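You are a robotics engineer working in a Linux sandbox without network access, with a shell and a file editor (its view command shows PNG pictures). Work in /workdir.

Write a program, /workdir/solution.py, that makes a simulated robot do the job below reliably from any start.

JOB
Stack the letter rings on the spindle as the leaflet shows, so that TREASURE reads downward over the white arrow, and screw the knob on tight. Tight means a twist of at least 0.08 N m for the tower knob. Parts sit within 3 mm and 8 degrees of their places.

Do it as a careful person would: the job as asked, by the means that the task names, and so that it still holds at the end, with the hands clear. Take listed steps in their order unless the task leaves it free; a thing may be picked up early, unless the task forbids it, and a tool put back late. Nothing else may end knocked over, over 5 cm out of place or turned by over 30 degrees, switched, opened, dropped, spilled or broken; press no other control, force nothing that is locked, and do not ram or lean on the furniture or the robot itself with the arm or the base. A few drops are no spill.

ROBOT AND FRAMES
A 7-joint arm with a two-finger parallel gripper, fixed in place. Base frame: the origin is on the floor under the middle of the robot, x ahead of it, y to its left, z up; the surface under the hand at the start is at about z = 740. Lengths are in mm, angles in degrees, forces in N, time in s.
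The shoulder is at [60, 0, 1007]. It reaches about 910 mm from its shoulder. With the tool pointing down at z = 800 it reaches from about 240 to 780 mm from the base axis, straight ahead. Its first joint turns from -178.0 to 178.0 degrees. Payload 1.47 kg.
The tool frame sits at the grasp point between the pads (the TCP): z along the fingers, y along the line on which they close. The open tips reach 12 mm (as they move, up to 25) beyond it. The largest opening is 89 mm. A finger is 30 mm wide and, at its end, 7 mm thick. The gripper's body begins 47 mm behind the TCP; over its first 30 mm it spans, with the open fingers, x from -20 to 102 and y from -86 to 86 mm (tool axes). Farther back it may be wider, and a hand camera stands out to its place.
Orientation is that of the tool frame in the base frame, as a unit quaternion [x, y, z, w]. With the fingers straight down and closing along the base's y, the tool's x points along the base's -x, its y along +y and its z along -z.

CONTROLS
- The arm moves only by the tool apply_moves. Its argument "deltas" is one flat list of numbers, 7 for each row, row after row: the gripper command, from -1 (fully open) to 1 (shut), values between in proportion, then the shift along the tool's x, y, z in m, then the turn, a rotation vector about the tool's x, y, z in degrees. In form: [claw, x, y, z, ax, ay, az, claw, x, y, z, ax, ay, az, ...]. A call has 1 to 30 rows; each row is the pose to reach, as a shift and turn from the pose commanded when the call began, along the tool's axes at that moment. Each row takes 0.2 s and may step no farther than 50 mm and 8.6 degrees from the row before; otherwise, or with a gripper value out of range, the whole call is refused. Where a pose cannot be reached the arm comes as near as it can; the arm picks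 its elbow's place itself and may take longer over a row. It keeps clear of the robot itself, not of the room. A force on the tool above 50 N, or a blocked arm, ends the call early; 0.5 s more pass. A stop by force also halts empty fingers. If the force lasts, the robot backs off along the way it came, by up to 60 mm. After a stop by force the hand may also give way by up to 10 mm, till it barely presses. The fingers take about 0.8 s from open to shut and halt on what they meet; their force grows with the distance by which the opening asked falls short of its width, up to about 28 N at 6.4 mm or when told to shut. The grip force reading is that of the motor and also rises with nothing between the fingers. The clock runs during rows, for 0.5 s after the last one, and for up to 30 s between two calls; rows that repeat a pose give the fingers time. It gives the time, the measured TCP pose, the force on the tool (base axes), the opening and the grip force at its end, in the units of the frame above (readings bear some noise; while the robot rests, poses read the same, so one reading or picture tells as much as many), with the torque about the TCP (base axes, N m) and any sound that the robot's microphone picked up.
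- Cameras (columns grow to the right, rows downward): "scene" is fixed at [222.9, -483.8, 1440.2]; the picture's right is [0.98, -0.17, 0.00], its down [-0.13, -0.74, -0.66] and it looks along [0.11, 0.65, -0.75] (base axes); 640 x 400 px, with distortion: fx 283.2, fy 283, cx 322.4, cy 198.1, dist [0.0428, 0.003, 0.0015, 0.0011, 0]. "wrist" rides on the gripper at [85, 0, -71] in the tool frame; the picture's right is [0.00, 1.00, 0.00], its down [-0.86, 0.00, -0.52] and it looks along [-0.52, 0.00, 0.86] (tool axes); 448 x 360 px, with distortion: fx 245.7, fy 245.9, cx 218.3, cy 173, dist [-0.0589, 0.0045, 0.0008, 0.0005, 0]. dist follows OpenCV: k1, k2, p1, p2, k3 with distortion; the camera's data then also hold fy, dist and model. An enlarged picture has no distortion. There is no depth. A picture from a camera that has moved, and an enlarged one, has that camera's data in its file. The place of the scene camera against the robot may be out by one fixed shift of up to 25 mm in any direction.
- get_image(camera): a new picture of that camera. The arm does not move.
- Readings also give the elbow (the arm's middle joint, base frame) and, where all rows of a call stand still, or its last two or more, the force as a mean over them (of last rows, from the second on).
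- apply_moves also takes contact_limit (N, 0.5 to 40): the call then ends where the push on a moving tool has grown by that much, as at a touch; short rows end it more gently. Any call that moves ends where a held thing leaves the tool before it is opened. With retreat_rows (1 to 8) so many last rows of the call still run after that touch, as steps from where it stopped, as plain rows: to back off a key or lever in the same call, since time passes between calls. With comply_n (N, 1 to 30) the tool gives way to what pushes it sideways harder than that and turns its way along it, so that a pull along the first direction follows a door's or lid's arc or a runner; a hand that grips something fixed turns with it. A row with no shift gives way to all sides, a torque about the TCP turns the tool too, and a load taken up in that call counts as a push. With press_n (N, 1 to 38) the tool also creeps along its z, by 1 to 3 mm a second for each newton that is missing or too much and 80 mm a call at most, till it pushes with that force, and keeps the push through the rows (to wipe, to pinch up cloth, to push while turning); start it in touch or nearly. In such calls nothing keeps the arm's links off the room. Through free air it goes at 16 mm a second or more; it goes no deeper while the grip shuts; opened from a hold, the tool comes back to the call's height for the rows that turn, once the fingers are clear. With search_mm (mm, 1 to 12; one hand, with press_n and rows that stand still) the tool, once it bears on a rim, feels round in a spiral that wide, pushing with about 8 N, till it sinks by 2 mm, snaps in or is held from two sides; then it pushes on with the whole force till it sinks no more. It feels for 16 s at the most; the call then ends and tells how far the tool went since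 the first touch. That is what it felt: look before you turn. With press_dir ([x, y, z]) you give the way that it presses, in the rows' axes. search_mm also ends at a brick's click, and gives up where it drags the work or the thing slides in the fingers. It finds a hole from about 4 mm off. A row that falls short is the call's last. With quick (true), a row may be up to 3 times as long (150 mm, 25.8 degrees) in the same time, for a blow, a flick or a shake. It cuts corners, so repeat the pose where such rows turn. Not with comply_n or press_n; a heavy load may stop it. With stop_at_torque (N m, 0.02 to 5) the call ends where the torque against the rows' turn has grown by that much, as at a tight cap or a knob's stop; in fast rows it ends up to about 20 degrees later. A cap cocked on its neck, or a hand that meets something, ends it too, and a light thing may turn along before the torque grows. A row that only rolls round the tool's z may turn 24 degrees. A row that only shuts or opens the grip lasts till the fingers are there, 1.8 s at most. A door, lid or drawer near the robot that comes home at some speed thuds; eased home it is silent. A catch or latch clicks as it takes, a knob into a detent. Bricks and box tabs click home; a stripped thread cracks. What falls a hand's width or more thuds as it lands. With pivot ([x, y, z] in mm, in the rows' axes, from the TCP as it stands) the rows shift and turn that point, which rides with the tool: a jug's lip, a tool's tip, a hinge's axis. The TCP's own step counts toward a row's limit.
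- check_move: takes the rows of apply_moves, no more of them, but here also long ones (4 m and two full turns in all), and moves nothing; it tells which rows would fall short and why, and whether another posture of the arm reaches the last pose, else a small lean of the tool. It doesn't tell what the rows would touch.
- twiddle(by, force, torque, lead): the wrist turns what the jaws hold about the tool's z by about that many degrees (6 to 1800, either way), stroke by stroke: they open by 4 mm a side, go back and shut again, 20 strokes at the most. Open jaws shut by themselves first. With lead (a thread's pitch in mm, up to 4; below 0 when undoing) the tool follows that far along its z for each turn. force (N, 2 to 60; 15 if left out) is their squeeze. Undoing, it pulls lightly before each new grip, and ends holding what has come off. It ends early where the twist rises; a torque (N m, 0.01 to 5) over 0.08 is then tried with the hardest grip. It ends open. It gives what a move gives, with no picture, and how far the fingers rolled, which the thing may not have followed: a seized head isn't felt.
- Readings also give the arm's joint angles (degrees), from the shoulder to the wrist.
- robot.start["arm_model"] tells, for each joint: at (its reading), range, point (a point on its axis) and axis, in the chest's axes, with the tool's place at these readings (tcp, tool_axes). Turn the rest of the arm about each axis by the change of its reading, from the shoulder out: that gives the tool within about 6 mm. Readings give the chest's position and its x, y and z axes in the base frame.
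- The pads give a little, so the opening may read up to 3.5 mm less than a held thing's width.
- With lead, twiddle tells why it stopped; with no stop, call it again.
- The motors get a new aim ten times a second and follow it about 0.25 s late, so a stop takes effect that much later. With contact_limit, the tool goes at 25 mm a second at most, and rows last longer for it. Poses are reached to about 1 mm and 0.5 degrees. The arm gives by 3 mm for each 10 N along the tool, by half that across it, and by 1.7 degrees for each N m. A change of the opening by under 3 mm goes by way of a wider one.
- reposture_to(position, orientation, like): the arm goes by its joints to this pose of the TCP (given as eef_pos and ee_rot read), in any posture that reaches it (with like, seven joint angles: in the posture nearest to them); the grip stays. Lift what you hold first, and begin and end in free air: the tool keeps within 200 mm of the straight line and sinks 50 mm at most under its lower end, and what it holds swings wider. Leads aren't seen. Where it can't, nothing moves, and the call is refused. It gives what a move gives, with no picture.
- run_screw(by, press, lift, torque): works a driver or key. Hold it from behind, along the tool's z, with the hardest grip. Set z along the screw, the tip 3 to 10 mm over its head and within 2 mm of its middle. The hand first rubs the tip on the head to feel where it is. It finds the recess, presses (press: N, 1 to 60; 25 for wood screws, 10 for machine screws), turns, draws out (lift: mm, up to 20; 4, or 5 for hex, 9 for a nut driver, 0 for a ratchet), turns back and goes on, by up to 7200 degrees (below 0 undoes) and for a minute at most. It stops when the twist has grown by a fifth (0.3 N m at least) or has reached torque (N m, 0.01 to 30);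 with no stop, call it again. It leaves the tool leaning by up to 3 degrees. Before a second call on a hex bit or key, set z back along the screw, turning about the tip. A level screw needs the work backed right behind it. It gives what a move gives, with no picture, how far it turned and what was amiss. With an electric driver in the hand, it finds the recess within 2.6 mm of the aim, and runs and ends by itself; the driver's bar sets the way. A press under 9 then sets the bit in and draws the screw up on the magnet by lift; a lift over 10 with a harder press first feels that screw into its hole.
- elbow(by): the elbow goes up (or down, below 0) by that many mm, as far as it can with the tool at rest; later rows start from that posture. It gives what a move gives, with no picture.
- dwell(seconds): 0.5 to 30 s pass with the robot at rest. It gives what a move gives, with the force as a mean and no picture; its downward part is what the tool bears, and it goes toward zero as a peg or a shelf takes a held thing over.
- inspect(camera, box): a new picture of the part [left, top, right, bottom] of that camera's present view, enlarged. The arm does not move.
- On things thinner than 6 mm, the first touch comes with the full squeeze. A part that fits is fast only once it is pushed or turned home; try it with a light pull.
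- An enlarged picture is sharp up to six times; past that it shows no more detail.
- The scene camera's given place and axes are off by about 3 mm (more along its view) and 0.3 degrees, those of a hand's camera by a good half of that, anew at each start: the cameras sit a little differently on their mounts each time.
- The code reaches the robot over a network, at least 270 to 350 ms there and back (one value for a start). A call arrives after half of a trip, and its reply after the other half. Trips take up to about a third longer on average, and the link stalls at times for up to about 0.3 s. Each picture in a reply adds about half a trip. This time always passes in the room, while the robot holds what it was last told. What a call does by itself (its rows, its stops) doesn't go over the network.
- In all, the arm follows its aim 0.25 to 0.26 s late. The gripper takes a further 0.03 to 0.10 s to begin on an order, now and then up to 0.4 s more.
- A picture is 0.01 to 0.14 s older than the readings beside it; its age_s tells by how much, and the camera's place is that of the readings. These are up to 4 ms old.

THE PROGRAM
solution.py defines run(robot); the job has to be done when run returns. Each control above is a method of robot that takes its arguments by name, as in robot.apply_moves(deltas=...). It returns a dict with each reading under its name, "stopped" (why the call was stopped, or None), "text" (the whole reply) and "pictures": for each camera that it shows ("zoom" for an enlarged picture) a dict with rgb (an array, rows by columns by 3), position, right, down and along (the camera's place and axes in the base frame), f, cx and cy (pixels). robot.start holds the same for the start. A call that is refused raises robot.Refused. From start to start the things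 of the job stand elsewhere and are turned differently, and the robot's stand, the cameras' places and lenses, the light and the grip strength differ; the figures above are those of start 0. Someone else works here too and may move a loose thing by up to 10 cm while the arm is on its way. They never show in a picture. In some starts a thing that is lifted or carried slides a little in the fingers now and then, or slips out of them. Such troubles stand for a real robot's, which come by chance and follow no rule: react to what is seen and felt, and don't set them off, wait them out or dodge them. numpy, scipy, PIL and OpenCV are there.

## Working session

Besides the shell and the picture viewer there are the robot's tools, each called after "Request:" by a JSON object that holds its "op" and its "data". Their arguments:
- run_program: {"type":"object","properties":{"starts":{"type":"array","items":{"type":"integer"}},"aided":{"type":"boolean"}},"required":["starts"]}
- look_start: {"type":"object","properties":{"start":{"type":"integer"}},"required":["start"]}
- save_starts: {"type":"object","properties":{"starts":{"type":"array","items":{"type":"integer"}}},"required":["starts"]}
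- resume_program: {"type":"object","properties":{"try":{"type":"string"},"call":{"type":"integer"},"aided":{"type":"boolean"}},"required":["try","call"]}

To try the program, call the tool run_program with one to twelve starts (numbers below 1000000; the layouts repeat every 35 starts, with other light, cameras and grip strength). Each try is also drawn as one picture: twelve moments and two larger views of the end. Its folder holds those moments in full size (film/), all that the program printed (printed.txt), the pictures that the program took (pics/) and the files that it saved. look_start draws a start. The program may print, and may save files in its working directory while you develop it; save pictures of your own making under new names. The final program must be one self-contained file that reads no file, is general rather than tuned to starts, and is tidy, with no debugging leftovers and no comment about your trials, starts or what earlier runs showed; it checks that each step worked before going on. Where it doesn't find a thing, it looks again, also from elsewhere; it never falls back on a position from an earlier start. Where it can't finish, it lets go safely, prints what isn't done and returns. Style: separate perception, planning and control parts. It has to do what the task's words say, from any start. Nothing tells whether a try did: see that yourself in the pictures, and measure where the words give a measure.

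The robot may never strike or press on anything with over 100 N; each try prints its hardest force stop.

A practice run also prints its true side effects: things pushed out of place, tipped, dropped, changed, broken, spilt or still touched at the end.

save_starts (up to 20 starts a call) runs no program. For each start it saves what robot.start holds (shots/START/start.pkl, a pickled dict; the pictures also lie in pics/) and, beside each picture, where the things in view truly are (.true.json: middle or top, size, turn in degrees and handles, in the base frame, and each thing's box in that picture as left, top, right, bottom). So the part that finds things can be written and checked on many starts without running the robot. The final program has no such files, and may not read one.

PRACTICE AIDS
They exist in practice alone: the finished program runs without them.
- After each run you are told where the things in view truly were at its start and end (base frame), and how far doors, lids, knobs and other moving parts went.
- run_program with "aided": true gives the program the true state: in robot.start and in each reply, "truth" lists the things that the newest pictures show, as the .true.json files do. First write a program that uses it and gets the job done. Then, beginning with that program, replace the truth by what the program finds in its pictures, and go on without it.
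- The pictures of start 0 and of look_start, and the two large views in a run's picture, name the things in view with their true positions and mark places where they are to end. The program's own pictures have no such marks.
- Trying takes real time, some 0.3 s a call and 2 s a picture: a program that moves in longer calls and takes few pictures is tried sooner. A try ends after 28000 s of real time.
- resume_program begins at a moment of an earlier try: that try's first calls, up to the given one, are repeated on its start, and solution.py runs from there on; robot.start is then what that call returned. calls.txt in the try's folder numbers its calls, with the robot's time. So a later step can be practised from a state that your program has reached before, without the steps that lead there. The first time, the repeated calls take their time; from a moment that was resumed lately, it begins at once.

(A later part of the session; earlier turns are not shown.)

```bash
cd /workdir && cat src/2_perception.py
```

```text
# =====================================================================================================================
# Perception
# =====================================================================================================================

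NO_CORRECTION = np.zeros(6)


class View:
    """A picture with its camera. mount corrects the camera's given pose: a shift and a turn along its own axes.

    whole is the view of which this one is an enlarged part."""

    def __init__(self, picture, mount=NO_CORRECTION, whole=None):
        self.picture, self.whole = picture, whole or self
        self.rgb = np.asarray(picture["rgb"], np.float32)
        axes = np.column_stack([picture["right"], picture["down"], picture["along"]])
        self.camera = Pose(picture["position"], axes) * Pose(mount[:3], turn(mount[3:]))
        self.focal = np.array([picture["f"], picture.get("fy") or picture["f"]])
        self.centre = np.array([picture["cx"], picture["cy"]])
        self.distortion = np.zeros(5) if picture.get("dist") is None else np.asarray(picture["dist"], float)
        self.size = np.array(self.rgb.shape[1::-1])

    def grey(self):
        return self.rgb.mean(axis=2)

    def shade(self):
        """The logarithm of each pixel's colour against that of the table, which fills most of a whole picture."""
        bright = self.whole.grey >= 0.6 * np.percentile(self.whole.grey, 90)
        return np.log((self.rgb + 12) / (np.median(self.whole.rgb[bright], axis=0) + 12))

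    def tint(self):
        return self.shade - self.shade.mean(axis=2, keepdims=True)

    def project(self, points):
        local = self.camera.inverse()(points)
        depth = np.maximum(local[..., 2], 1e-3)
        x, y = np.clip(local[..., 0] / depth, -2, 2), np.clip(local[..., 1] / depth, -2, 2)
        k1, k2, p1, p2, k3 = self.distortion
        r2 = x * x + y * y
        gain = 1 + r2 * (k1 + r2 * (k2 + r2 * k3))
        bent = [x * gain + 2 * p1 * x * y + p2 * (r2 + 2 * x * x), y * gain + 2 * p2 * x * y + p1 * (r2 + 2 * y * y)]
        return np.stack(bent, axis=-1) * self.focal + self.centre

    def at_height(self, pixels, z):
        """Where the rays through these pixels reach the height z."""
        ideal = cv2.undistortPoints(((pixels - self.centre) / self.focal)[:, None], np.eye(3), self.distortion)[:, 0]
        rays = np.column_stack([ideal, np.ones(len(ideal))]) @ self.camera.R.T
        return self.camera.p + rays * ((z - self.camera.p[2]) / np.minimum(rays[:, 2:], -1e-3))

    def shows(self, points, border=0):
        pixels = self.project(points)
        return np.all((pixels >= border) & (pixels <= self.size - 1 - border), axis=-1)

    def sample(self, image, points):
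        """The values of an image of this view at a two-dimensional array of points."""
        pixels = self.project(points).astype(np.float32)
        return cv2.remap(image, pixels[..., 0], pixels[..., 1], cv2.INTER_LINEAR, borderMode=cv2.BORDER_REPLICATE)

    def box_round(self, point, radius):
        """The part of the picture to enlarge for a ball round this point."""
        depth = max(self.camera.inverse()(point)[2], radius)
        half = self.size / 2 * np.clip(radius * self.focal[0] / depth / (self.size[1] / 2), 1 / 6, 1)
        middle = np.clip(self.project(point), half, self.size - half)
        return [int(round(v)) for v in (*(middle - half), *(middle + half))]


def grid(half_x, half_y, step):
    """A level grid of points round the origin; rows run along y and columns along x."""
    nx, ny = int(round(half_x / step)), int(round(half_y / step))
    x, y = np.meshgrid(np.arange(-nx, nx + 1) * step, np.arange(-ny, ny + 1) * step)
    return np.stack([x, y, np.zeros_like(x)], axis=-1)


def hue_of(rgb):
    logs = np.log(np.array(rgb, float) + 12)
    return (logs - logs.mean()) / np.linalg.norm(logs - logs.mean())


# ---- Where things may lie --------------------------------------------------------------------------------------------

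MAP_STEP = 2.5


def band_mean(image, inner, outer):
    """For each cell of a table map, the mean over the cells that lie between these distances from it."""
    distance = np.linalg.norm(grid(outer, outer, MAP_STEP), axis=-1)
    kernel = ((distance >= inner) & (distance <= outer)).astype(np.float32)
    return cv2.filter2D(image, -1, kernel / kernel.sum())


def likely_places(view, names):
    """For each named thing, the points of the table that look like it, as (score, point) with the best first."""
    points = grid(650, 1000, MAP_STEP) + [350, 0, TABLE_Z + RING_HEIGHT]
    seen = view.shows(points, border=3)
    tint, dark = view.sample(view.tint, points), -view.sample(view.shade, points).mean(axis=2)
    colourful = np.linalg.norm(tint, axis=2)
    unlike_table = np.minimum(colourful / 0.2 + np.maximum(dark - 0.3, 0) / 0.4, 1)

    def coloured_as(rgb, spread):
        along = tint @ hue_of(rgb).astype(np.float32)
        return np.minimum(colourful / 0.14, 1) * (along > colourful * np.cos(np.radians(spread)))

    found = {}
    for name in names:
        if name == KNOB:
            black = np.clip((dark - 0.25) / 0.3, 0, 1) * (colourful < 0.2)
            score = band_mean(black, 0, 13) - band_mean(unlike_table, 24, 32)
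        elif name == BASE:
            brown = coloured_as(BASE_RGB, 35) * (dark > 0.1)
            score = band_mean(brown, 26, 52) - band_mean(brown, 80, 100)
        else:
            score = band_mean(coloured_as(RINGS[name][0], 32), 8, 22) - band_mean(unlike_table, 31, 39)
        score = np.where(seen, score, 0)
        peaks = (score > 0.3) & (score == maximum_filter(score, 41 if name == BASE else 17))
        found[name] = sorted(zip(score[peaks], points[peaks]), key=lambda place: -place[0])[:3]
    return found


def middle_of_work(view):
    """Roughly the middle of the scattered rings, or None."""
    best = [places[0][1] for places in likely_places(view, RINGS).values() if places]
    return np.median(best, axis=0) if len(best) >= 3 else None


# ---- Rings -----------------------------------------------------------------------------------------------------------

FACE_STEP, CELL_STEP = 2 / 3, 0.2
LETTER_FRAMES = [Pose.level(toward(k * LETTER_PITCH) * LETTER_RADIUS + UP * RING_HEIGHT / 2, k * LETTER_PITCH)
                 * Pose([0, 0, 0], [[0, 1, 0], [1, 0, 0], [0, 0, -1]]) for k in range(11)]
LETTER_POINTS = np.array([frame.p for frame in LETTER_FRAMES])

# How far a fit may leave its first guess: x, y, z, and the turns about these axes.
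LYING = np.array([20, 20, 0.01, 0.01, 0.01, 20])
LOOSE = np.array([20, 20, 20, 10, 10, 20])


def ink(letter, points, softness):
    """How much of a letter's print lies at these points of its own frame, from 0 to 1."""
    xy = points[..., :2]
    distance = np.full(xy.shape[:-1], np.inf)
    for stroke in FONT[letter].split(";"):
        corners = np.array(stroke.split(), float).reshape(-1, 2) / 10
        for a, b in zip(corners, corners[1:]):
            along = np.clip((xy - a) @ (b - a) / ((b - a) @ (b - a)), 0, 1)
            distance = np.minimum(distance, np.linalg.norm(xy - a - along[..., None] * (b - a), axis=-1))
    inside = np.minimum(0.66 - distance, 3.36 - np.abs(xy[..., 1]))
    return np.clip(inside / softness + 0.5, 0, 1).astype(np.float32)


@functools.cache
def letter_template(letter):
    return ink(letter, grid(4.6 if letter == "W" else 3.8, 4.2, CELL_STEP), 0.5)


@functools.cache
def face_template(name):
    """The print on a ring's face, with a mean of zero over the lettered band, and the mask of that band."""
    _, letters, lightness = RINGS[name]
    points = grid(22, 22, FACE_STEP)
    face = sum(ink(letter, frame.inverse()(points), 1.2) for letter, frame in zip(letters, LETTER_FRAMES))
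    band = (np.abs(np.linalg.norm(points, axis=-1) - LETTER_RADIUS) < 4).astype(np.float32)
    face = lightness * band * (face - face[band > 0].mean())
    return face / np.linalg.norm(face), band


def match_face(view, name, guess, reach, spin):
    """The pose within reach (mm) and spin (degrees) of the guess at which the ring's print fits best."""
    face, band = face_template(name)
    points = grid(22 + reach, 22 + reach, FACE_STEP) + UP * RING_HEIGHT / 2
    patch = view.sample(view.grey, guess(points))
    patch = cv2.GaussianBlur(patch, (0, 0), 0.6) - cv2.GaussianBlur(patch, (0, 0), 3)
    patch /= np.sqrt(cv2.GaussianBlur(patch * patch, (0, 0), 4) + 9)
    energy = np.sqrt(np.maximum(cv2.matchTemplate(patch * patch, band, cv2.TM_CCORR), 1))
    half = len(face) // 2
    matches = []
    for angle in np.arange(-spin, spin + 1, 3.0):
        turned = cv2.warpAffine(face, cv2.getRotationMatrix2D((half, half), -angle, 1), face.shape)
        _, score, _, (column, row) = cv2.minMaxLoc(cv2.matchTemplate(patch, turned, cv2.TM_CCORR) / energy)
        matches.append((score, angle, column, row))
    _, angle, column, row = max(matches)
    return guess * Pose.level(points[row + half, column + half] * [1, 1, 0], angle)


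def summit(scores):
    """The best score of a square table, and its offset in cells from the table's middle, finer than a cell."""
    _, best, _, (column, row) = cv2.minMaxLoc(scores)
    if not (0 < row < len(scores) - 1 and 0 < column < len(scores) - 1):
        return 0.0, np.zeros(2)
    sides = np.array([scores[row, [column - 1, column + 1]], scores[[row - 1, row + 1], column]])
    fraction = (sides[:, 1] - sides[:, 0]) / (2 * (2 * best - sides.sum(axis=1)) + 1e-9)
    return best, np.array([column, row]) + fraction - len(scores) // 2


def find_letters(view, name, pose):
    """The letters that show close to where this pose puts them: their points on the ring and their pixels."""
    _, letters, lightness = RINGS[name]
    points, pixels = [], []
    for letter, frame in zip(letters, LETTER_FRAMES):
        template = letter_template(letter)
        half = np.array(template.shape[::-1]) // 2 * CELL_STEP + 1.6
        cell = view.sample(view.grey, (pose * frame)(grid(*half, CELL_STEP)))
        score, offset = summit(lightness * cv2.matchTemplate(cell, template, cv2.TM_CCOEFF_NORMED))
        if score > 0.7:
            points.append(frame.p)
            pixels.append(view.project((pose * frame)([*offset * CELL_STEP, 0])))
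    return np.array(points), np.array(pixels)


def read_ring(view, name, guess, freedom=LYING, reach=10.0, spin=180.0):
    """The pose of the named ring near the guess, by its letters; None if they aren't seen there."""
    first = pose = match_face(view, name, guess, reach, spin)
    for _ in range(3):
        points, pixels = find_letters(view, name, pose)
        if len(points) < 4:
            return None

        def misfit(change):
            errors = view.project(first.moved(change[:3], change[3:])(points)) - pixels
            return np.r_[errors.ravel() / 0.3, change / freedom]

        change = least_squares(misfit, np.zeros(6), loss="soft_l1").x
        pose = first.moved(change[:3], change[3:])
    return pose if len(points) >= 7 else None


def calibrate_mount(name, sightings):
    """The hand camera's correction and the ring's pose, from (view, pose) sightings of one ring from several sides.

    None if the sightings don't agree."""
    first = sightings[0][1]
    letters = [(view.picture, *find_letters(view, name, pose)) for view, pose in sightings]
    expected = np.array([2.5, 2.5, 2.5, 0.2, 0.2, 0.2, 20, 20, 1, 20])

    def ring(values):
        return first.moved(values[6:9], values[9] * UP)

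    def errors(values):
        return np.concatenate([(View(picture, values[:6]).project(ring(values)(points)) - pixels).ravel()
                               for picture, points, pixels in letters])

    values = least_squares(lambda v: np.r_[errors(v) / 1.0, v / expected], np.zeros(10)).x
    return (values[:6], ring(values)) if np.sqrt(np.mean(errors(values) ** 2)) < 1.2 else None


# ---- Knob and base ---------------------------------------------------------------------------------------------------

def fit_outline(view, pose, outline, reaches, turns):
    """Slide a level pose, and turn it if it turns, till its outline lies on edges that are darker inside.

    outline(pose) gives points and their outward directions. Also tells which points found their edge."""
    image = np.log(view.grey + 12)
    for reach in reaches:
        points, outward = outline(pose)
        offsets = np.arange(-reach - 1.5, reach + 1.51, 0.1)
        lines = view.sample(image, points[:, None] + outward[:, None] * offsets[:, None])
        slopes = gaussian_filter1d(lines, 4, axis=1, order=1)[:, 15:-15] * 10
        found = offsets[15:-15][slopes.argmax(axis=1)]
        clear = (slopes.max(axis=1) > 0.08) & view.shows(points, border=2)
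        lever = np.radians(np.cross(points - pose.p, outward)[:, 2]) * turns
        effect = np.column_stack([outward[:, :2], lever])
        change = np.zeros(3)
        for loss in ("soft_l1", "cauchy"):
            change = least_squares(lambda c: np.r_[(effect @ c - found)[clear], 0.02 * c], change,
                                   loss=loss, f_scale=0.3).x
        pose = pose.moved([*change[:2], 0], change[2] * UP)
    return pose, clear & (np.abs(effect @ change - found) < 0.7)


def read_knob(view, guess, reach=8.0, headings=np.arange(0.0, 360.0, 5.0)):
    """The pose of an upright knob near the guess and at its height, by its outline on these sides; or None."""
    outward = toward(headings)

    def outline(pose):
        rim = pose.p + outward * KNOB_RADIUS
        faces_camera = np.sum((view.camera.p - rim) * outward, axis=1) > 0
        return rim + np.where(faces_camera, -0.5, 0.5)[:, None] * UP * KNOB_HEIGHT, outward

    pose, fits = fit_outline(view, Pose.level(guess.p), outline, (reach, 3, 1.5), turns=False)
    top = view.sample(view.rgb, pose.p + grid(9, 9, 1.0) + UP * KNOB_HEIGHT / 2)
    logs = np.log(np.median(top, axis=(0, 1)) + 12)
    return pose if fits.mean() > 0.6 and np.ptp(logs) < 0.4 else None


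def arrow_contrast(view, pose, stacked):
    """How much brighter than the wood beside it the place of the base's arrow is; zero behind the tower."""
    along = np.arange(39.0, 49.0)
    eye = pose.inverse()(view.camera.p)
    sight = np.linspace([along.mean(), 0, 0], eye, 100)
    radius = np.select([sight[:, 2] < stacked * RING_HEIGHT, sight[:, 2] < SPINDLE_TOP], [RING_RADIUS, SPINDLE_RADIUS + 3])
    if np.any(np.hypot(sight[:, 0], sight[:, 1]) < radius):
        return 0.0
    points = np.stack(np.broadcast_arrays(along, np.array([[-11], [-1.5], [1.5], [11]]), 0), axis=-1)
    logs = np.log(view.sample(view.rgb, pose(points)).min(axis=2) + 12)
    return float(np.median(logs[1:3].max(axis=0) - logs[[0, 3]].max(axis=0)))


def match_square(view, guess, reach):
    """The pose within reach of the guess at which a square of the base's size best covers something brown."""
    step = 2.0
    points = grid(76 + reach, 76 + reach, step)
    logs = np.log(view.sample(view.rgb, guess(points)) + 12)
    brown = logs @ hue_of(BASE_RGB).astype(np.float32)
    brown = np.clip((brown - np.percentile(brown, 30)) / 0.15, 0, 1).astype(np.float32)
    cells = grid(76, 76, step)
    half = len(cells) // 2
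    matches = []
    for angle in np.arange(-45.0, 45.0, 3.0):
        extent = np.abs(cells @ turn(angle * UP)).max(axis=-1)
        kernel = np.where(extent < BASE_HALF, extent > 30, -1.0 * (extent < BASE_HALF + 16)).astype(np.float32)
        _, score, _, (column, row) = cv2.minMaxLoc(cv2.matchTemplate(brown, kernel, cv2.TM_CCORR))
        matches.append((score, angle, column, row))
    _, angle, column, row = max(matches)
    return guess * Pose.level(points[row + half, column + half], angle)


def read_base(view, guess, stacked, reach=0.0):
    """The base's pose by the edges of its top, or None. Without a reach the guess has to be right to a few mm.

    Where the arrow is hidden, the heading is the one nearest to the guess. Also tells whether the arrow showed."""
    pose = match_square(view, guess, reach) if reach else guess
    outward = np.repeat(toward(np.arange(4) * 90.0), 24, axis=0)
    rim = outward * BASE_HALF + np.cross(UP, outward) * np.tile(np.linspace(-48, 48, 24), 4)[:, None] - UP
    stands_out = outward @ pose.inverse()(view.camera.p) < BASE_HALF

    def outline(pose):
        return pose(rim[stands_out]), outward[stands_out] @ pose.R.T

    pose, fits = fit_outline(view, pose, outline, (7, 3, 1.5), turns=True)
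    if np.min(np.abs(outward[stands_out][fits, :2]).sum(axis=0)) < 12:
        return None, False
    choices = [pose * Pose.level([0, 0, 0], quarter * 90) for quarter in range(4)]
    contrasts = [arrow_contrast(view, choice, stacked) for choice in choices]
    if contrasts[0] < 0.3 and max(contrasts) > 0.45:
        return choices[int(np.argmax(contrasts))], True
    return pose, contrasts[0] >= 0.3


# ---- Things that have fallen -----------------------------------------------------------------------------------------

def colour_mask(view, name):
    """The pixels that have the colour of this ring or of the knob."""
    colourful, dark = np.linalg.norm(view.tint, axis=2), -view.shade.mean(axis=2)
    if name == KNOB:
        # Its sharp edges and ribs tell the knob from its own shadow.
        sharp = np.abs(cv2.GaussianBlur(dark, (0, 0), 1) - cv2.GaussianBlur(dark, (0, 0), 2)) > 0.03
        ribbed = binary_erosion(binary_fill_holes(binary_dilation(sharp, iterations=3)), iterations=4)
        return ribbed & (dark > 0.3) & (colourful < 0.15)
    hue = hue_of(RINGS[name][0]).astype(np.float32)
    least = 0.25 + 0.3 * dark if hue @ hue_of(BASE_RGB) > np.cos(np.radians(30)) else 0.1
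    return (view.tint @ hue > colourful * np.cos(np.radians(17))) & (colourful > least)


def patches_of(view, name):
    """Where there are patches of this thing's colour that have about its size, however it lies."""
    radius, height = size_of(name)
    mask = cv2.morphologyEx(np.uint8(colour_mask(view, name)), cv2.MORPH_CLOSE, np.ones((3, 3)))
    _, _, stats, middles = cv2.connectedComponentsWithStats(mask)
    points = view.at_height(middles, TABLE_Z + height)
    sizes = stats[:, cv2.CC_STAT_AREA] * (view.camera.inverse()(points)[:, 2] / view.focal[0] / radius) ** 2 / np.pi
    return [point for point, size in zip(points[1:], sizes[1:]) if (0.5 if name == KNOB else 0.15) < size < 3]


def fit_cylinder(views, name, point):
    """The pose near this point whose outline best covers the thing's colour in all views, or None.

    Which of its two ends the pose's z points to is left open."""
    radius, height = size_of(name)
    circle = toward(np.arange(0.0, 360.0, 15.0)) * radius
    rims = np.vstack([circle + UP * height / 2, circle - UP * height / 2])
    masks = [cv2.resize(np.float32(colour_mask(view, name)), None, fx=0.5, fy=0.5, interpolation=cv2.INTER_AREA)
             for view in views]

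    def pose_of(values):
        return Pose(point + values[:3], turn([values[3], values[4], 0]))

    def cover(values, scale=1.0):
        """How many pixels of the thing's colour lie within the outlines, and how many pixels in all."""
        counts = np.zeros(2)
        for view, mask in zip(views, masks):
            corners = cv2.convexHull(np.int32(8 * view.project(pose_of(values)(scale * rims)) - 4))
            outline = cv2.fillConvexPoly(np.zeros(mask.shape, np.uint8), corners, 255, cv2.LINE_AA, 4)
            counts += np.vdot(outline, mask) / 255, outline.sum() / 255
        return counts

    def misfit(values):
        return cover(values) @ [-1, 0.35]

    def refine(first, steps):
        simplex = first + np.vstack([np.zeros(len(first)), np.diag(steps)])
        return minimize(misfit, first, method="Nelder-Mead",
                        options={"initial_simplex": simplex, "xatol": 0.3, "fatol": np.inf})

    place = refine(np.zeros(5), [12, 12, 12, 5, 5]).x[:3]
    guesses = [np.r_[place, tilt * toward(heading)[:2]] for tilt in (10, 35, 60, 90) for heading in range(0, 360, 20)]
    best = min((refine(guess, [4, 4, 4, 12, 12]) for guess in sorted(guesses, key=misfit)[:4]), key=lambda fit: fit.fun).x
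    inside, around = cover(best), cover(best, 1.4) - cover(best)
    return pose_of(best) if inside[0] > 0.55 * inside[1] and around[0] < 0.3 * around[1] else None


def faces_camera(view, pose):
    """The cosine between a pose's z and the way to the camera."""
    return float(pose.R[:, 2] @ (view.camera.p - pose.p) / np.linalg.norm(view.camera.p - pose.p))


def looks_like_top(view, name, pose):
    """Whether the end of the thing that the pose's z points to is its top: lettered on a ring, closed on the knob."""
    def circles(*radii):
        points = np.multiply.outer(radii, toward(np.arange(0.0, 360.0, 2.0))) + UP * size_of(name)[1] / 2
        return np.log(view.sample(view.grey, pose(points)) + 12)

    if name == KNOB:
        return np.median(circles(7, 9)) - np.percentile(circles(1, 2, 3), 35) < 0.3
    band = circles(16, 17.5, 19)
    return np.percentile(np.abs(band - gaussian_filter1d(band, 6, axis=1, mode="wrap")), 60) > 0.05


def read_fallen(views, name, point, expected_top=UP):
    """The pose of a ring or the knob that lies near this point in any way, from views of several sides; or None.

    Where neither of its ends shows, its top is taken to be the one that is nearer to the expected direction."""
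    pose = fit_cylinder(views, name, point)
    if pose is None or pose.p[2] - half_height(name, pose) < TABLE_Z - 6:
        return None
    ends = [pose, pose * Pose([0, 0, 0], turn([180, 0, 0]))]
    votes = sum(sign * faces_camera(view, end) * (1 if looks_like_top(view, name, end) else -1)
                for sign, end in zip((1, -1), ends) for view in views if 0.3 < faces_camera(view, end) < 0.99)
    return ends[int((votes or pose.R[:, 2] @ expected_top) < 0)]


# ---- Leaflet ---------------------------------------------------------------------------------------------------------

def on_leaflet(places):
    right, up = np.array(places, float).T
    return np.column_stack([LEAFLET_SLOPE * up, -right, up])


def read_leaflet(view):
    """The leaflet's pose and the colours of its rings from the bottom up; None if it isn't wholly in view."""
    rows = [up for _, up in LEAFLET_BARS]
    printed = on_leaflet([(right, up) for right in (-143, -124, -88, -69) for up in rows]
                         + [(right, 24) for right in (-184, -160, -135, -80, -55, -32)]
                         + [(right, up) for right in (85, 160) for up in (18, 40, 64, 87)])
    blank = on_leaflet([(right, up) for right in (-160, -52, 10) for up in rows]
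                       + [(right, 3) for right in (-170, -110, -50, 90, 150)] + [(-140, 224), (-72, 224)]
                       + [(right, up) for right in (67, 178) for up in (20, 52, 85)] + [(90, 104), (155, 104)])
    points = np.vstack([printed, blank])
    weights = np.r_[np.full(len(printed), 1 / len(printed)), np.full(len(blank), -1 / len(blank))]
    colourful = np.minimum(np.linalg.norm(view.tint, axis=2) / 0.25, 1)
    smooth = cv2.GaussianBlur(colourful, (0, 0), 1.5)

    def scores(origins, heading):
        placed = origins[:, None] + points @ turn(heading * UP).T
        return (view.sample(smooth, placed) * view.shows(placed)) @ weights

    anchor = on_leaflet([(-124, rows[2])])[0]
    pixels = np.argwhere(smooth[::3, ::3] > 0.9)[:, ::-1] * 3.0
    if not len(pixels):
        return None
    anchors = view.at_height(pixels, TABLE_Z + anchor[2])
    trials = []
    for heading in heading_of(view.camera.R[:, 2]) + np.arange(-80, 81, 4):
        origins = anchors - turn(heading * UP) @ anchor
        values = scores(origins, heading)
        trials.append((values.max(), *origins[values.argmax(), :2], heading))
    first = np.array(max(trials)[1:])
    fit = minimize(lambda v: -scores(np.array([[v[0], v[1], TABLE_Z]]), v[2])[0], first, method="Nelder-Mead",
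                   options={"initial_simplex": first + np.vstack([np.zeros(3), np.diag([5, 5, 2])])})
    pose = Pose.level([*fit.x[:2], TABLE_Z], fit.x[2])
    bars = np.array([pose(on_leaflet([(right + side, up) for side in (-36, -28, -20, 20, 28, 36)]))
                     for right, up in LEAFLET_BARS])
    if -fit.fun < 0.65 or not view.shows(bars, border=2).all():
        return None
    tints = np.median(view.sample(view.tint, bars), axis=1)
    likeness = tints / np.linalg.norm(tints, axis=1, keepdims=True) @ np.array([hue_of(r[0]) for r in RINGS.values()]).T
    slots, colours = linear_sum_assignment(-likeness)
    return (pose, [list(RINGS)[c] for c in colours]) if likeness[slots, colours].min() > 0.85 else None
```

```bash
cd /workdir && cat src/3_planning.py
```

```text
# =====================================================================================================================
# Planning
# =====================================================================================================================

SHOULDER = np.array([60.0, 0.0, 1007.0])
WRIST_BACK, WRIST_ASIDE = 247.0, 76.0  # the wrist's centre, from the TCP
STRETCH_RANGE = (215.0, 645.0)  # from the shoulder to the wrist's centre
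SWIVEL_LIMIT = 160.0
STROKE_SWIVEL = 140.0  # a stroke on the knob leads from this swivel to its opposite
FOREARM_RADIUS = 48.0

# With this lean the spindle passes between the gripper's body and its camera, so a ring can be lowered all the way.
LEAN = 40.0
LEANS = (LEAN, 30.0, 20.0, 0.0)
DEEP_LEANS = (38.0, 52.0)
UPRIGHT_DEPTH = 62.0  # how far below the spindle's top a hand with less lean can hold a ring's middle
LEAN_RANGE = (-30.0, 60.0)  # beyond these the camera or the gripper's body comes too near the table
TRAVEL_Z = TABLE_Z + BASE_HEIGHT + SPINDLE_TOP + 25
SURVEY_Z = TABLE_Z + 320
CARRY_Z = TABLE_Z + 50  # what is carried clears the loose things and has not far to fall
WIDE_OPEN = 88.9


@dataclass
class Scene:
    """What is known of the things. A thing that is held, stacked or lost is not among the loose ones."""

    loose: dict = field(default_factory=dict)
    base: Pose = None
    leaflet: Pose = None
    order: list = field(default_factory=list)
    stacked: int = 0
    vacated: list = field(default_factory=list)

    def has(self, name):
        return {BASE: self.base, LEAFLET: self.leaflet}.get(name, self.loose.get(name)) is not None

    def seat(self, name):
        """Where this ring is to end: at its level on the spindle, with its letter of the word over the arrow."""
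        level = self.order.index(name)
        letter = RINGS[name][1].index(WORD[-1 - level])
        return self.base * Pose.level(UP * RING_HEIGHT * (level + 0.5), -letter * LETTER_PITCH)

    def on_spindle(self, pose):
        return self.base is not None and level_distance(pose.p, self.base.p) < 6

    def hides(self, eye, point):
        """Whether the line of sight to this point ends on the leaflet or well beyond its edge."""
        if self.leaflet is None:
            return False
        back, side, up = self.leaflet.inverse()(np.linspace(point, eye, 60)).T
        covered = (back > LEAFLET_SLOPE * up) & (np.abs(side) < LEAFLET_HALF) & (up < LEAFLET_HEIGHT)
        return back[0] > 80 or covered.any()

    def is_deep(self, name):
        """Whether this ring's seat lies so far down the spindle that the hand has to lean fully."""
        return self.seat(name).p[2] < self.base.p[2] + SPINDLE_TOP - UPRIGHT_DEPTH

    def is_seated(self, name, ring, tolerance):
        seat = self.seat(name)
        return (self.on_spindle(ring) and abs(ring.p[2] - seat.p[2]) < 3
                and abs(wrap(ring.heading - seat.heading)) < tolerance)

    def lies_well(self, name):
        """Whether this loose thing is face up: flat on the table, or a ring on the spindle."""
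        pose = self.loose[name]
        if name != KNOB and self.on_spindle(pose):
            return pose.tilt < 30
        return pose.tilt < 8 and pose.p[2] < TABLE_Z + size_of(name)[1] / 2 + 3

    def room_for(self, name):
        """Free places on the table, the handiest first: where things have lain, and halfway between things."""
        others = [pose.p for other, pose in self.loose.items() if other != name]
        known = [*others, self.loose[name].p, *self.vacated]
        places = []
        for place in ((a + b) / 2 for a, b in itertools.combinations_with_replacement(known, 2)):
            room = min([level_distance(place, self.base.p) - 50, *(level_distance(place, p) for p in others)])
            if room > 70:
                places.append((abs(level_distance(place, SHOULDER) - 460) / 2 - min(room, 130), place))
        return [place for place, in best_first(places)]


def bearing(point):
    return heading_of(np.asarray(point) - SHOULDER)


def round_shoulder(radius, heading, z):
    return SHOULDER * [1, 1, 0] + toward(heading) * radius + UP * z


@dataclass(frozen=True)
class Stance:
    """A pose of the hand, given by the point at which it holds a thing.

    swivel is the heading of the camera's side against the direction away from the shoulder, and
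    lean is how far the fingers point to that side instead of straight down."""

    point: np.ndarray
    swivel: float = 0.0
    lean: float = 0.0

    @classmethod
    def facing(cls, point, heading, lean):
        return cls(np.array(point, float), wrap(heading - bearing(point)), lean)

    @classmethod
    def of(cls, tool, swivel_near):
        heading = heading_of(np.cross(UP, tool.R[:, 1]))
        lean = float(np.degrees(np.arctan2(tool.R[2, 0], -tool.R[2, 2])))
        point = tool(cls.grip_offset(lean))
        return cls(point, swivel_near + wrap(heading - bearing(point) - swivel_near), lean)

    @staticmethod
    def grip_offset(lean):
        return np.array([-11 * np.clip(lean / 20, -1, 1), 0, 18.5 + abs(lean) / LEAN])

    @property
    def heading(self):
        return bearing(self.point) + self.swivel

    @property
    def tool(self):
        axes = turn(self.heading * UP) @ turn([0, -self.lean, 0]) @ np.diag([1.0, -1.0, -1.0])
        return Pose(self.point - axes @ self.grip_offset(self.lean), axes)

    def at_height(self, z):
        return replace(self, point=np.array([*self.point[:2], z]))

    def holding_at(self, offset, name):
        """This stance, shifted to hold its point at that place of the tool's frame, with the fingers above the table.

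        Also tells by how much the fingers had to be raised."""
        point = self.point + self.tool.R @ (self.grip_offset(self.lean) - offset)
        tips = Stance.facing(point, self.heading, self.lean).tool(hand_points(2 * size_of(name)[0]))[:, 2].min()
        raised = max(0.0, TABLE_Z + 1.2 - tips)
        return Stance.facing(point + UP * raised, self.heading, self.lean), raised

    def way_to(self, other, step=35.0, angle_step=7.0):
        """The stances on the way to another one, along an arc round the shoulder."""
        ends = np.array([[level_distance(s.point, SHOULDER), bearing(s.point), s.point[2], s.swivel, s.lean]
                         for s in (self, other)])
        radius, sweep, rise, swivel, lean = ends[1] - ends[0]
        length = np.linalg.norm([radius, np.radians(sweep) * ends[:, 0].max(), rise])
        count = int(np.ceil(max(length / step, np.hypot(sweep + swivel, lean) / angle_step, 1)))
        return [Stance(round_shoulder(*v[:3]), *v[3:]) for v in np.linspace(*ends, count + 1)[1:]]


def ways_through(stances, **steps):
    return [s for a, b in zip(stances, stances[1:]) for s in a.way_to(b, **steps)]


def strokes_at(stance):
    """The stances of winding the wrist back and of one stroke on the knob."""
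    return ways_through([stance, replace(stance, swivel=STROKE_SWIVEL), replace(stance, swivel=-STROKE_SWIVEL)])


def open_width(name):
    return 50.0 if name == KNOB else 64.0


@functools.cache
def hand_points(opening):
    """Points that fill the hand and the wrist, in the tool's frame."""
    gap = opening / 2
    tip = np.interp(opening, [30, 48, 64, 89], [24.6, 22.9, 19.9, 12.0])
    halves = [((-15, 15), (gap, gap + 8), (tip - 20, tip), 5), ((-15, 15), (gap, gap + 20), (-20, tip - 20), 10),
              ((-20, 20), (0, 84), (-80, -22), 10), ((-38, 38), (0, 52), (-150, -47), 12),
              ((-56, -32), (0, 17), (-121, -85), 12), ((72, 107), (0, 22), (-100, -66), 10),
              ((35, 85), (0, 8), (-130, -85), 10), ((-60, 60), (0, 60), (-310, -150), 30)]
    points = np.vstack([np.stack(np.meshgrid(*[np.linspace(a, b, int(np.ceil((b - a) / step)) + 1) for a, b in spans]),
                                 axis=-1).reshape(-1, 3) for *spans, step in halves])
    return np.vstack([points, points * [1, -1, 1]])


def stretch(tool):
    """The distance from the shoulder to the wrist's centre that this tool pose needs."""
    span = (tool([0, 0, -WRIST_BACK]) - SHOULDER) @ tool.R
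    return float(np.hypot(span[2], np.hypot(span[0], span[1]) - WRIST_ASIDE))


class Kinematics:
    """The arm's joints. They follow the hand by the least motion, so a posture depends on the way that led to it."""

    def __init__(self, start):
        model, chest = start["arm_model"], Pose(start["chest position"], np.transpose(start["chest axes"]))
        self.given, self.limits = np.array(model["at"]), np.array(model["range"])
        self.points, self.axes = chest(model["point"]), np.array(model["axis"]) @ chest.R.T
        self.tool = chest * Pose(model["tcp"], np.transpose(model["tool_axes"]))

    def links(self, joints):
        """The tool's pose in this posture, and a point and the direction of each joint's axis."""
        turns = turn(self.axes * (joints - self.given)[:, None])
        frame, points, axes = Pose([0, 0, 0]), [], []
        for point, axis, R in zip(self.points, self.axes, turns):
            points.append(frame(point))
            axes.append(frame.R @ axis)
            frame = frame * Pose(point - R @ point, R)
        return frame * self.tool, np.array(points), np.array(axes)

    def step(self, joints, goal):
        """The posture that takes the tool to a nearby pose, with the places of elbow and wrist; None if it strains."""
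        for _ in range(12):
            tool, points, axes = self.links(joints)
            error = np.r_[(goal.p - tool.p) / 1000, Rotation.from_matrix(goal.R @ tool.R.T).as_rotvec()]
            if np.linalg.norm(error) < 2e-3:
                return joints, points[3], points[4]
            effect = np.vstack([np.cross(axes, tool.p - points).T / 1000, axes.T])
            change = np.degrees(effect.T @ np.linalg.solve(effect @ effect.T + 1e-4 * np.eye(6), error))
            joints = joints + change * min(1, 15 / np.abs(change).max())
        return None

    def spare(self, joints):
        return np.minimum(joints - self.limits[:, 0], self.limits[:, 1] - joints).min()


def rest_stance(point):
    """A stance high above the table, on this point's side, at which the arm may change its posture."""
    return Stance(round_shoulder(450, bearing(point), SURVEY_Z))


def rest_posture(stance):
    """The plain posture, with the elbow up, at a rest stance."""
    return np.array([bearing(stance.point), -5.5, 0.0, 105.0, 0.0, 80.5, 0.0])


class Planner:
    """Chooses grips and ways that are in the arm's reach and clear of the things in the scene."""

    def __init__(self, scene, kinematics):
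        self.scene, self.kinematics = scene, kinematics
        self.tried = []

    def clearance(self, points, target=None):
        """The room to spare round these points, leaving out the target: a loose thing, or the base with its spindle."""
        scene = self.scene

        def from_cylinder(axis, radius, top):
            return np.maximum(np.hypot(*(points[:, :2] - axis[:2]).T) - radius, points[:, 2] - top).min()

        rooms = [from_cylinder(pose.p, size_of(name)[0], pose.p[2] + half_height(name, pose)) - 2
                 for name, pose in scene.loose.items() if name != target and not scene.on_spindle(pose)]
        if scene.base is not None and target != BASE:
            local, foot = scene.base.inverse()(points), scene.base.p
            rooms += [np.maximum(np.abs(local[:, :2]).max(axis=1) - BASE_HALF, local[:, 2]).min() - 2.5,
                      from_cylinder(foot, RING_RADIUS, foot[2] + scene.stacked * RING_HEIGHT) - 5,
                      from_cylinder(foot, SPINDLE_RADIUS, foot[2] + SPINDLE_TOP) - 9]
        if scene.leaflet is not None:
            back, side, up = scene.leaflet.inverse()(points).T
            front = (LEAFLET_SLOPE * up - back) / np.hypot(1, LEAFLET_SLOPE)
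            beside = np.minimum(np.abs(side) - LEAFLET_HALF, front + 80)
            rooms.append(np.max([front, beside, up - LEAFLET_HEIGHT], axis=0).min() - 10)
        return min(rooms, default=np.inf)

    def joints_allow(self, joints, way):
        """Whether, from this posture on, the joints stay off their limits and the forearm clear along this way."""
        least = min(8.0, self.kinematics.spare(joints) - 1)
        for stance in way:
            posture = self.kinematics.step(joints, stance.tool)
            if posture is None:
                return False
            joints, elbow, wrist = posture
            forearm = np.linspace(elbow, wrist, 8)
            room = min(self.clearance(forearm), forearm[:, 2].min() - TABLE_Z - 10)
            if self.kinematics.spare(joints) < least or room < FOREARM_RADIUS:
                return False
        return True

    def cost(self, stances, opening=WIDE_OPEN, target=None):
        """How awkward the worst of these stances is; infinite where one is out of reach or touches something."""
        worst = 0.0
        for stance in stances:
            tool = stance.tool
            reach = stretch(tool)
            spare = min(reach - STRETCH_RANGE[0], STRETCH_RANGE[1] - reach)
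            if spare < 0 or abs(stance.swivel) > SWIVEL_LIMIT:
                return np.inf
            room = self.clearance(tool(hand_points(opening)), target)
            if room < 0:
                return np.inf
            worst = max(worst, 3 * np.exp(-spare / 20) + 4 * np.exp(-room / 5) + (stance.swivel / 130) ** 4)
        return worst

    def column_cost(self, stance, name):
        """The cost of coming straight down to this stance from the height of travel."""
        at_spindle = self.scene.on_spindle(Pose(stance.point))
        heights = np.linspace(stance.point[2], TRAVEL_Z, 2 if at_spindle else 12)
        return self.cost(map(stance.at_height, heights), open_width(name), BASE if at_spindle else name)

    def grip_cost(self, grip, name):
        failures = sum(level_distance(s.point, grip.point) < 15 and abs(s.swivel - grip.swivel) < 20 for s in self.tried)
        return self.column_cost(grip, name) + 8 * failures

    def high_way(self, start, goal):
        """The stances of a free way between two stances at or above the height of travel, or None."""
        bearings = (bearing(start.point) + bearing(goal.point)) / 2
        hubs = [Stance(round_shoulder(500, bearings, z), (start.swivel + goal.swivel) / 2, 20.0)
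                for z in (TRAVEL_Z, SURVEY_Z)]
        for corners in ([start, goal], *([start, hub, goal] for hub in hubs)):
            way = ways_through(corners)
            if self.cost(replace(s, swivel=np.clip(s.swivel, -SWIVEL_LIMIT, SWIVEL_LIMIT)) for s in way) < np.inf:
                return way
        return None

    def route(self, start, goal, load=None):
        """The stances of a free way that ends at or above the goal, or None.

        The named load is kept low over the table till something is in its way."""
        first, last = (s.at_height(max(s.point[2], TRAVEL_Z)) for s in (start, goal))
        way = self.high_way(first, last)
        if way is None:
            return None
        way, low = [first, *way], 0
        if load and start.point[2] < CARRY_Z + 1:
            low = len(list(itertools.takewhile(lambda s: self.carries_low(s, load), way)))
        if low == len(way) and goal.point[2] < CARRY_Z:
            return ways_through([start, *(s.at_height(CARRY_Z) for s in way)])
        while low and self.column_cost(way[low - 1].at_height(CARRY_Z), load) == np.inf:
            low -= 1
        return ways_through([start, *(s.at_height(CARRY_Z) for s in way[:low]), *way[max(low - 1, 0):]])

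    def carries_low(self, stance, load):
        stance = stance.at_height(CARRY_Z)
        points = stance.tool(hand_points(open_width(load)))
        return (level_distance(stance.point, self.scene.base.p) > 115 and self.clearance(points, load) > 8
                and stretch(stance.tool) > STRETCH_RANGE[0])

    def whole_way(self, start, name, grip, release):
        """All stances from the start, over the grip, to the release; None if a part of the way isn't free."""
        stops = [grip, release]
        if self.scene.on_spindle(Pose(release.point)) and not self.scene.on_spindle(Pose(grip.point)):
            stops.insert(1, self.base_view(release))
        way = [start]
        for stop in stops:
            part = self.route(way[-1], stop, None if stop is grip else name)
            if part is None:
                return None
            way += part + part[-1].way_to(stop)
        if name == KNOB and len(stops) > 2:
            return way[1:] + strokes_at(release)
        return way[1:]

    def stroke_way(self, start, grip):
        """All stances from the start to a grip on the started knob and through a stroke, or None."""
        way = self.route(start, grip)
        return way and way + way[-1].way_to(grip) + strokes_at(grip)

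    def grips(self, name, leans):
        """The ways to take hold of a loose thing, as (cost, stance)."""
        thing = self.scene.loose[name]
        headings = np.arange(0.0, 360.0, 15.0) if name == KNOB else thing.heading + RING_FLATS
        for lean in leans:
            for heading in headings:
                grip = Stance.facing(thing.p, heading, lean)
                cost = self.grip_cost(grip, name)
                if cost < np.inf:
                    yield cost, grip

    def ring_moves(self, name):
        """(grip, release) stances that take a ring to its seat, the best first; then those to a handier place.

        Where no grip allows the whole turn, the release comes as near as it can and leaves the rest to a new grip."""
        ring, seat = self.scene.loose[name], self.scene.seat(name)
        release_cost = functools.cache(lambda swivel, lean: self.column_cost(Stance(seat.p, swivel, lean), name))
        moves = []
        for grip_cost, grip in self.grips(name, (LEAN,) if self.scene.is_deep(name) else LEANS):
            exact = Stance.facing(seat.p, grip.heading + seat.heading - ring.heading, grip.lean).swivel
            for swivel in (exact, *np.arange(-150.0, 151.0, 15.0)):
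                left = 0 if swivel == exact else 4 + abs(wrap(swivel - exact)) / 30
                cost = grip_cost + release_cost(swivel, grip.lean) + left + abs(swivel - grip.swivel) / 400
                moves.append((cost, grip, Stance(seat.p, swivel, grip.lean)))
        yield from best_first(moves)[:30]
        if not self.scene.on_spindle(ring):
            yield from self.moves_aside(name)

    def knob_moves(self):
        """(grip, release) stances that take the knob to the spindle with an upright hand, or to a handier place."""
        top = Stance(self.scene.base([0, 0, SPINDLE_TOP + KNOB_HEIGHT / 2]))
        yield from best_first([(cost, grip, top) for cost, grip in self.grips(KNOB, (0.0,))])
        yield from self.moves_aside(KNOB)

    def moves_aside(self, name):
        return self.moves_to_table(name, [(cost, grip, 0.0) for cost, grip in self.grips(name, LEANS)], False)

    def righting_moves(self, name):
        """(grip, release) stances that lay a fallen thing face up; one that is face down is first stood on its edge."""
        thing, (least, most) = self.scene.loose[name], LEAN_RANGE
        face, on_edge = thing.R[:, 2], thing.tilt > 105
        grips = []
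        for heading in heading_of(face) + np.arange(0.0, 360.0, 15.0):
            if abs(face @ toward(heading + 90)) > 0.14:
                continue
            slant = np.degrees(np.arctan2(face @ toward(heading), face[2]))
            tips = [np.clip(tip, -90, 90) for tip in wrap(slant - np.array([90, -90] if on_edge else [0])) if abs(tip) < 106]
            for tip, along, depth in itertools.product(tips, (-11, -6, 0, 6, 10), (20.5, 24)):
                ends = max(least, least - tip), min(most, most - tip)
                for lean in np.linspace(*ends, 1 + int((ends[1] - ends[0]) / 29)):
                    grip, raised = Stance.facing(thing.p, heading, lean).holding_at([along, 0, depth], name)
                    if raised < 2.5:
                        grips.append((self.grip_cost(grip, name) + raised / 2 + abs(along) / 30 + depth / 5, grip, tip))
        return self.moves_to_table(name, grips, on_edge)

    def moves_to_table(self, name, grips, on_edge):
        """(grip, release) stances that set a thing down at a handy place, from (cost, grip, change of lean) choices."""
        middle, (radius, height) = self.scene.loose[name].p, size_of(name)
        z = TABLE_Z + (radius if on_edge else height / 2)
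        places = [np.array([*place[:2], z]) for place in self.scene.room_for(name)[:4]]

        def release_of(grip, tip, place, swivel):
            return Stance(place, swivel, grip.lean + tip).holding_at(grip.tool.inverse()(middle), name)

        choices = sorted(((cost + release_of(grip, tip, z * UP, 0.0)[1] / 2, grip, tip) for cost, grip, tip in grips),
                         key=lambda choice: choice[0])
        moves = []
        for cost, grip, tip in choices[:6]:
            for (rank, place), swivel in itertools.product(enumerate(places), (-90.0, -45.0, 0.0, 45.0, 90.0)):
                release, _ = release_of(grip, tip, place, swivel)
                regrip = self.column_cost(Stance(place, swivel, grip.lean), name) if on_edge else 0.0
                moves.append((cost + self.column_cost(release, name) + regrip + rank / 5, grip, release))
        return best_first(moves)[:30]

    def base_view(self, release):
        """A stance near this release from which the base shows beyond what the hand holds."""
        for share in (1.0, 0.6, 0.3, 0.0):
            heading = bearing(release.point) + share * release.swivel
            stance = Stance.facing(release.point - toward(heading) * (25 + 1.5 * release.lean), heading, release.lean)
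            if self.cost([stance.at_height(TRAVEL_Z)]) < np.inf:
                break
        return stance.at_height(TRAVEL_Z)

    def views_of(self, point, swivel_now=0.0):
        """Stances that show this point from close above, the easiest first."""
        stances = [Stance(np.array([*point[:2], TRAVEL_Z]), swivel, lean)
                   for lean in (LEAN, 25.0, 0.0) for swivel in (swivel_now, 0.0, -45.0, 45.0, -90.0, 90.0)]
        return [s for s, in best_first([(self.cost([s]) + (LEAN - s.lean) / 20 + abs(s.swivel - swivel_now) / 90, s)
                                        for s in stances])]

    def calibration_views(self, point):
        """Stances that show this point from different sides, heights and leans."""
        stances = [Stance(np.array([*point[:2], z]), swivel, lean) for z, swivel, lean in (
            (TRAVEL_Z, -85, LEAN), (SURVEY_Z, -50, 20), (TRAVEL_Z, 0, 0), (SURVEY_Z, 50, 20), (TRAVEL_Z, 85, LEAN))]
        return [s for s in stances if self.cost([s]) < np.inf]

    def views_round(self, point):
        """Stances that show this point aslant: from the left, from the front and from the right."""
        frame = Pose.level([*point[:2], TRAVEL_Z], bearing(point))
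        sides = [[Stance.facing(frame([ahead, left, 0]), frame.heading, lean) for lean in leans]
                 for ahead, left, leans in ((-70, 140, (LEAN, 25.0)), (-160, 0, (50.0, 35.0)), (-70, -140, (LEAN, 25.0)))]
        return [free[0] for free in ([s for s in side if self.cost([s]) < np.inf] for side in sides) if free]

    def survey_views(self, middle):
        """Stances that show the table round this point: first the usual part of it, then farther afield."""
        views = ((480, 0, 60), (480, -18, 38), (480, 18, 38), (420, 0, 20), (520, 0, 68), (580, -35, 45), (580, 35, 45),
                 (420, 40, 25), (420, -40, 25), (500, -65, 45), (500, 65, 45), (520, 25, 68), (520, -25, 68))
        stances = [Stance(round_shoulder(radius, bearing(middle) + sweep, SURVEY_Z), 0.0, lean)
                   for radius, sweep, lean in views]
        return [s for s in stances if self.cost([s]) < np.inf]


def best_first(options):
    """The options of finite cost, sorted and without their cost."""
    return [option[1:] for option in sorted(options, key=lambda option: option[0]) if option[0] < np.inf]
```

```bash
cd /workdir && cat src/4_control.py src/9_debug.py dev/exp.py
```

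```text
# =====================================================================================================================
# Control
# =====================================================================================================================

class Setback(Exception):
    """A step didn't work, and is to be tried again after a new look."""


class Unfinished(Exception):
    """The job can't be completed."""


class Arm:
    """Moves the hand through stances, and keeps its latest readings."""

    ROWS_A_CALL = 22

    def __init__(self, robot):
        self.robot = robot
        self.reading = robot.start
        self.aim = self.tool
        self.swivel = Stance.of(self.aim, -self.reading["joint angles"][-1]).swivel
        self.width = WIDE_OPEN

    @property
    def tool(self):
        return Pose(self.reading["eef_pos"], Rotation.from_quat(self.reading["ee_rot"]).as_matrix())

    @property
    def stance(self):
        return Stance.of(self.aim, self.swivel)

    @property
    def opening(self):
        return self.reading["opening"]

    @property
    def joints(self):
        return np.array(self.reading["joint angles"])

    def rows(self, steps):
        claw = 1 - 2 * self.width / WIDE_OPEN
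        return [float(value) for shift, angles in steps for value in (claw, *np.divide(shift, 1000), *angles)]

    def send(self, steps, end, **options):
        """One call of rows that leads to the stance end. Tells why it was stopped, if it was."""
        self.reading = self.robot.apply_moves(deltas=self.rows(steps), **options)
        stopped = self.reading["stopped"]
        if not stopped and self.misses(end):
            self.reading = self.robot.dwell(seconds=1.0)
            stopped = "the arm fell short of its aim" if self.misses(end) else None
        self.aim = self.tool if stopped else end.tool
        self.swivel = Stance.of(self.aim, self.swivel if stopped else end.swivel).swivel
        return stopped

    def misses(self, stance):
        shift, angles = self.tool.step_to(stance.tool)
        return np.linalg.norm(shift) > 6 or np.linalg.norm(angles) > 3

    def rest(self):
        """Let the arm settle, and go on from where it really is."""
        self.reading = self.robot.dwell(seconds=0.5)
        self.aim = self.tool

    def follow(self, stances, rest=2, **options):
        for first in range(0, len(stances), self.ROWS_A_CALL):
            part = stances[first:first + self.ROWS_A_CALL]
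            part += part[-1:] * (rest if part[-1] is stances[-1] else 1)
            stopped = self.send([self.aim.step_to(s.tool) for s in part], part[-1], **options)
            if stopped:
                return stopped
        return None

    def move_along(self, way):
        """Move through free air."""
        stopped = self.follow(way)
        if stopped:
            raise Setback(stopped)

    def move(self, goal, **steps):
        self.move_along(self.stance.way_to(goal, **steps))

    def feel_to(self, stance, force):
        """Move slowly till the stance is reached or something pushes back. Tells whether something did."""
        stopped = self.follow(self.stance.way_to(stance, step=8), rest=1, contact_limit=force)
        if stopped and "force" not in stopped:
            raise Setback(stopped)
        return bool(stopped)

    def press_down(self, force, **options):
        """Creep straight down for a few seconds, pushing no harder than this."""
        down = [float(value) for value in -UP @ self.aim.R]
        self.reading = self.robot.apply_moves(deltas=self.rows([(np.zeros(3), np.zeros(3))] * 5), press_n=force,
                                              press_dir=down, **options)
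        self.aim = self.tool

    def grip(self, width):
        self.width = width
        self.follow([self.stance])

    def roll(self, angle, step, lead=0.0, **options):
        """Turn the upright hand clockwise, following a thread. Tells how far it turned and why it was stopped."""
        start = self.stance
        angles = np.linspace(0, angle, int(np.ceil(abs(angle) / step)) + 1)
        end = Stance(start.point - UP * lead * angle / 360, start.swivel - angle)
        stopped = self.send([([0, 0, lead * a / 360], [0, 0, a]) for a in angles], end, **options)
        return start.swivel - self.swivel, stopped

    def wrench(self, readings):
        """The mean upward force on the tool and the mean torque about the vertical, at rest."""
        values = []
        for _ in range(readings):
            self.reading = self.robot.dwell(seconds=0.5)
            values.append((self.reading["contact_force"][2], self.reading["moment"][2]))
        return np.mean(values, axis=0)

    @property
    def twisted(self):
        """Whether the elbow or the forearm has wandered far round, as they do over many moves."""
        return abs(self.joints[2]) > 60 or abs(self.joints[4]) > 100

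    def reposture(self, stance, joints):
        """Go to a stance by the joints, in about this posture. The hand may swing out on the way."""
        tool = stance.tool
        try:
            self.robot.reposture_to(position=tool.p.tolist(), orientation=Rotation.from_matrix(tool.R).as_quat().tolist(),
                                    like=joints.tolist())
            self.swivel = stance.swivel
        except self.robot.Refused:
            self.robot.elbow(by=300)
        self.rest()


class Eye:
    """The hand's camera."""

    def __init__(self, robot):
        self.robot = robot
        self.mount = NO_CORRECTION

    def view(self):
        return View(self.robot.get_image(camera="wrist")["pictures"]["wrist"], self.mount)

    def close_up(self, view, point, radius):
        """An enlarged picture of what lies round this point of the present view."""
        reply = self.robot.inspect(camera="wrist", box=view.box_round(point, radius))
        return View(reply["pictures"]["zoom"], self.mount, view)




# ---------------- development only
import time, pickle, sys, json
_q = open('q.txt', 'w', buffering=1)
np.set_printoptions(precision=1, suppress=True, linewidth=200)
_log = open("log.txt", "w", buffering=1)
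class Spy:
    def __init__(s, robot):
        s.r = robot; s.start = robot.start; s.Refused = robot.Refused; s.n = 0; s.t = 0; s.t0 = time.time(); s.truth = {}
    def __getattr__(s, name):
        f = getattr(s.r, name)
        def call(**kw):
            s.n += 1
            try: r = f(**kw)
            except s.Refused as e:
                log("REFUSED", name, e); raise
            if "t" in r:
                s.t = r["t"]
                _q.write(json.dumps([s.n, name, r["t"], r["joint angles"], r["elbow"], r["eef_pos"], r["ee_rot"], len(kw.get("deltas", [])) // 7, r["contact_force"], r["opening"]]) + "\n")
            if "the tool went since the first touch" in r: log("SEARCH", r["the tool went since the first touch"])
            if r.get("stopped"): log("STOP", r["stopped"][:70], r.get("eef_pos"), r.get("contact_force"), r.get("moment"), r.get("opening"))
            for k in r:
                if "sound" in k or "heard" in k or "microph" in k: log("SOUND", k, r[k])
            if name in ("reposture_to", "elbow"): log("POSTURE", name, r["joint angles"], r["text"].split("\n")[-1][:60])
            if name == "check_move" and "short" in r["text"]: log("CHECK", r["text"][:160])
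            if name == "get_image" and "truth" in r: s.truth = r["truth"]
            if r.get("pictures"): s.pic = s.n
            return r
        return call
def log(*a):
    print(f"[{SPY.n} t{SPY.t:.0f} w{time.time()-SPY.t0:.0f}]", *a, file=_log)
def show(v):
    if isinstance(v, Pose): return f"P{v.p} h{v.heading:.1f} t{v.tilt:.1f}"
    if isinstance(v, Stance): return f"S{v.point} s{v.swivel:.0f} l{v.lean:.0f}"
    if isinstance(v, (tuple, list)): return "(" + ", ".join(map(show, v[:8])) + ")"
    if isinstance(v, View): return ""
    if isinstance(v, float): return f"{v:.3f}"
    if isinstance(v, np.ndarray): return np.array2string(v, precision=2)
    return str(v)
def near(p):
    T = [(np.linalg.norm(np.array(t["centre"]) - p), t) for t in (SPY.truth or []) if "base" not in t["name"]]
    if not T: return ""
    d, t = min(T, key=lambda x: x[0])
    return f"TRUE {t['centre']} h{wrap(t['yaw']-90):.0f} t{t['tilt']}" if d < 25 else ""
def trace(owner, name, args=()):
    f = getattr(owner, name) if not isinstance(owner, dict) else owner[name]
    def g(*a, **k):
        r = f(*a, **k)
        extra = near(r.p) if isinstance(r, Pose) else ""
        if name == "read_base": extra = str([(t["centre"], wrap(t["yaw"]-90)) for t in SPY.truth if "base" in t["name"]] or "")
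        log(name, *[show(a[i]) for i in args if i < len(a)], "->", show(r), extra)
        return r
    if isinstance(owner, dict): owner[name] = g
    else: setattr(owner, name, g)
for n, a in (("read_ring", (1,)), ("read_knob", (1,)), ("read_base", ()), ("read_leaflet", ()), ("read_fallen", (1,)), ("calibrate_mount", (0,))): trace(globals(), n, a)
for n, a in (("choose", ()), ("take", (1,)), ("holds", ()), ("lower_ring", (1,)), ("find_shaft", ()), ("stack_rings", (1,)), ("examine", (1, 2)), ("knob_in_hand", ()), ("resists_pull", (1,)), ("stance_to_seat", ())): trace(Job, n, a)
_pd = Arm.press_down
def _press(self, force, **o):
    z = self.stance.point; _pd(self, force, **o); log("press", o, z, "->", self.stance.point, self.reading["contact_force"])
Arm.press_down = _press
for n, a in (("roll", (1,)), ("wrench", ())): trace(Arm, n, a)
_print = print
def print(*a, **k):
    if "file" in k or not str(a[0]).startswith("Setback"): _print(*a, **k)
    if "file" not in k: log("PRINT", *a)
def run(robot):
    global SPY
    SPY = Spy(robot)
    Job(SPY).run()
    log("END")

def run(robot):
    global SPY
    SPY = Spy(robot); J = Job(SPY)
    J.persist("a", J.survey); J.persist("b", J.calibrate)
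    J.stack_rings = lambda count: (J.check_tower(), True)[1]
    cu = J.eye.close_up; n = [0]
    def keep(view, point, radius):
        v = cu(view, point, radius)
        if radius == 30:
            n[0] += 1; pickle.dump(dict(pic=v.picture, mount=J.eye.mount, point=point, heading=J.arm.stance.heading, truth=SPY.truth), open(f"k{n[0]}.pkl", "wb"))
        return v
    J.eye.close_up = keep
    try: J.persist("knob", J.screw_knob_on)
    except Unfinished as e: print("unfinished", e)
    J.withdraw(); log("END")
```

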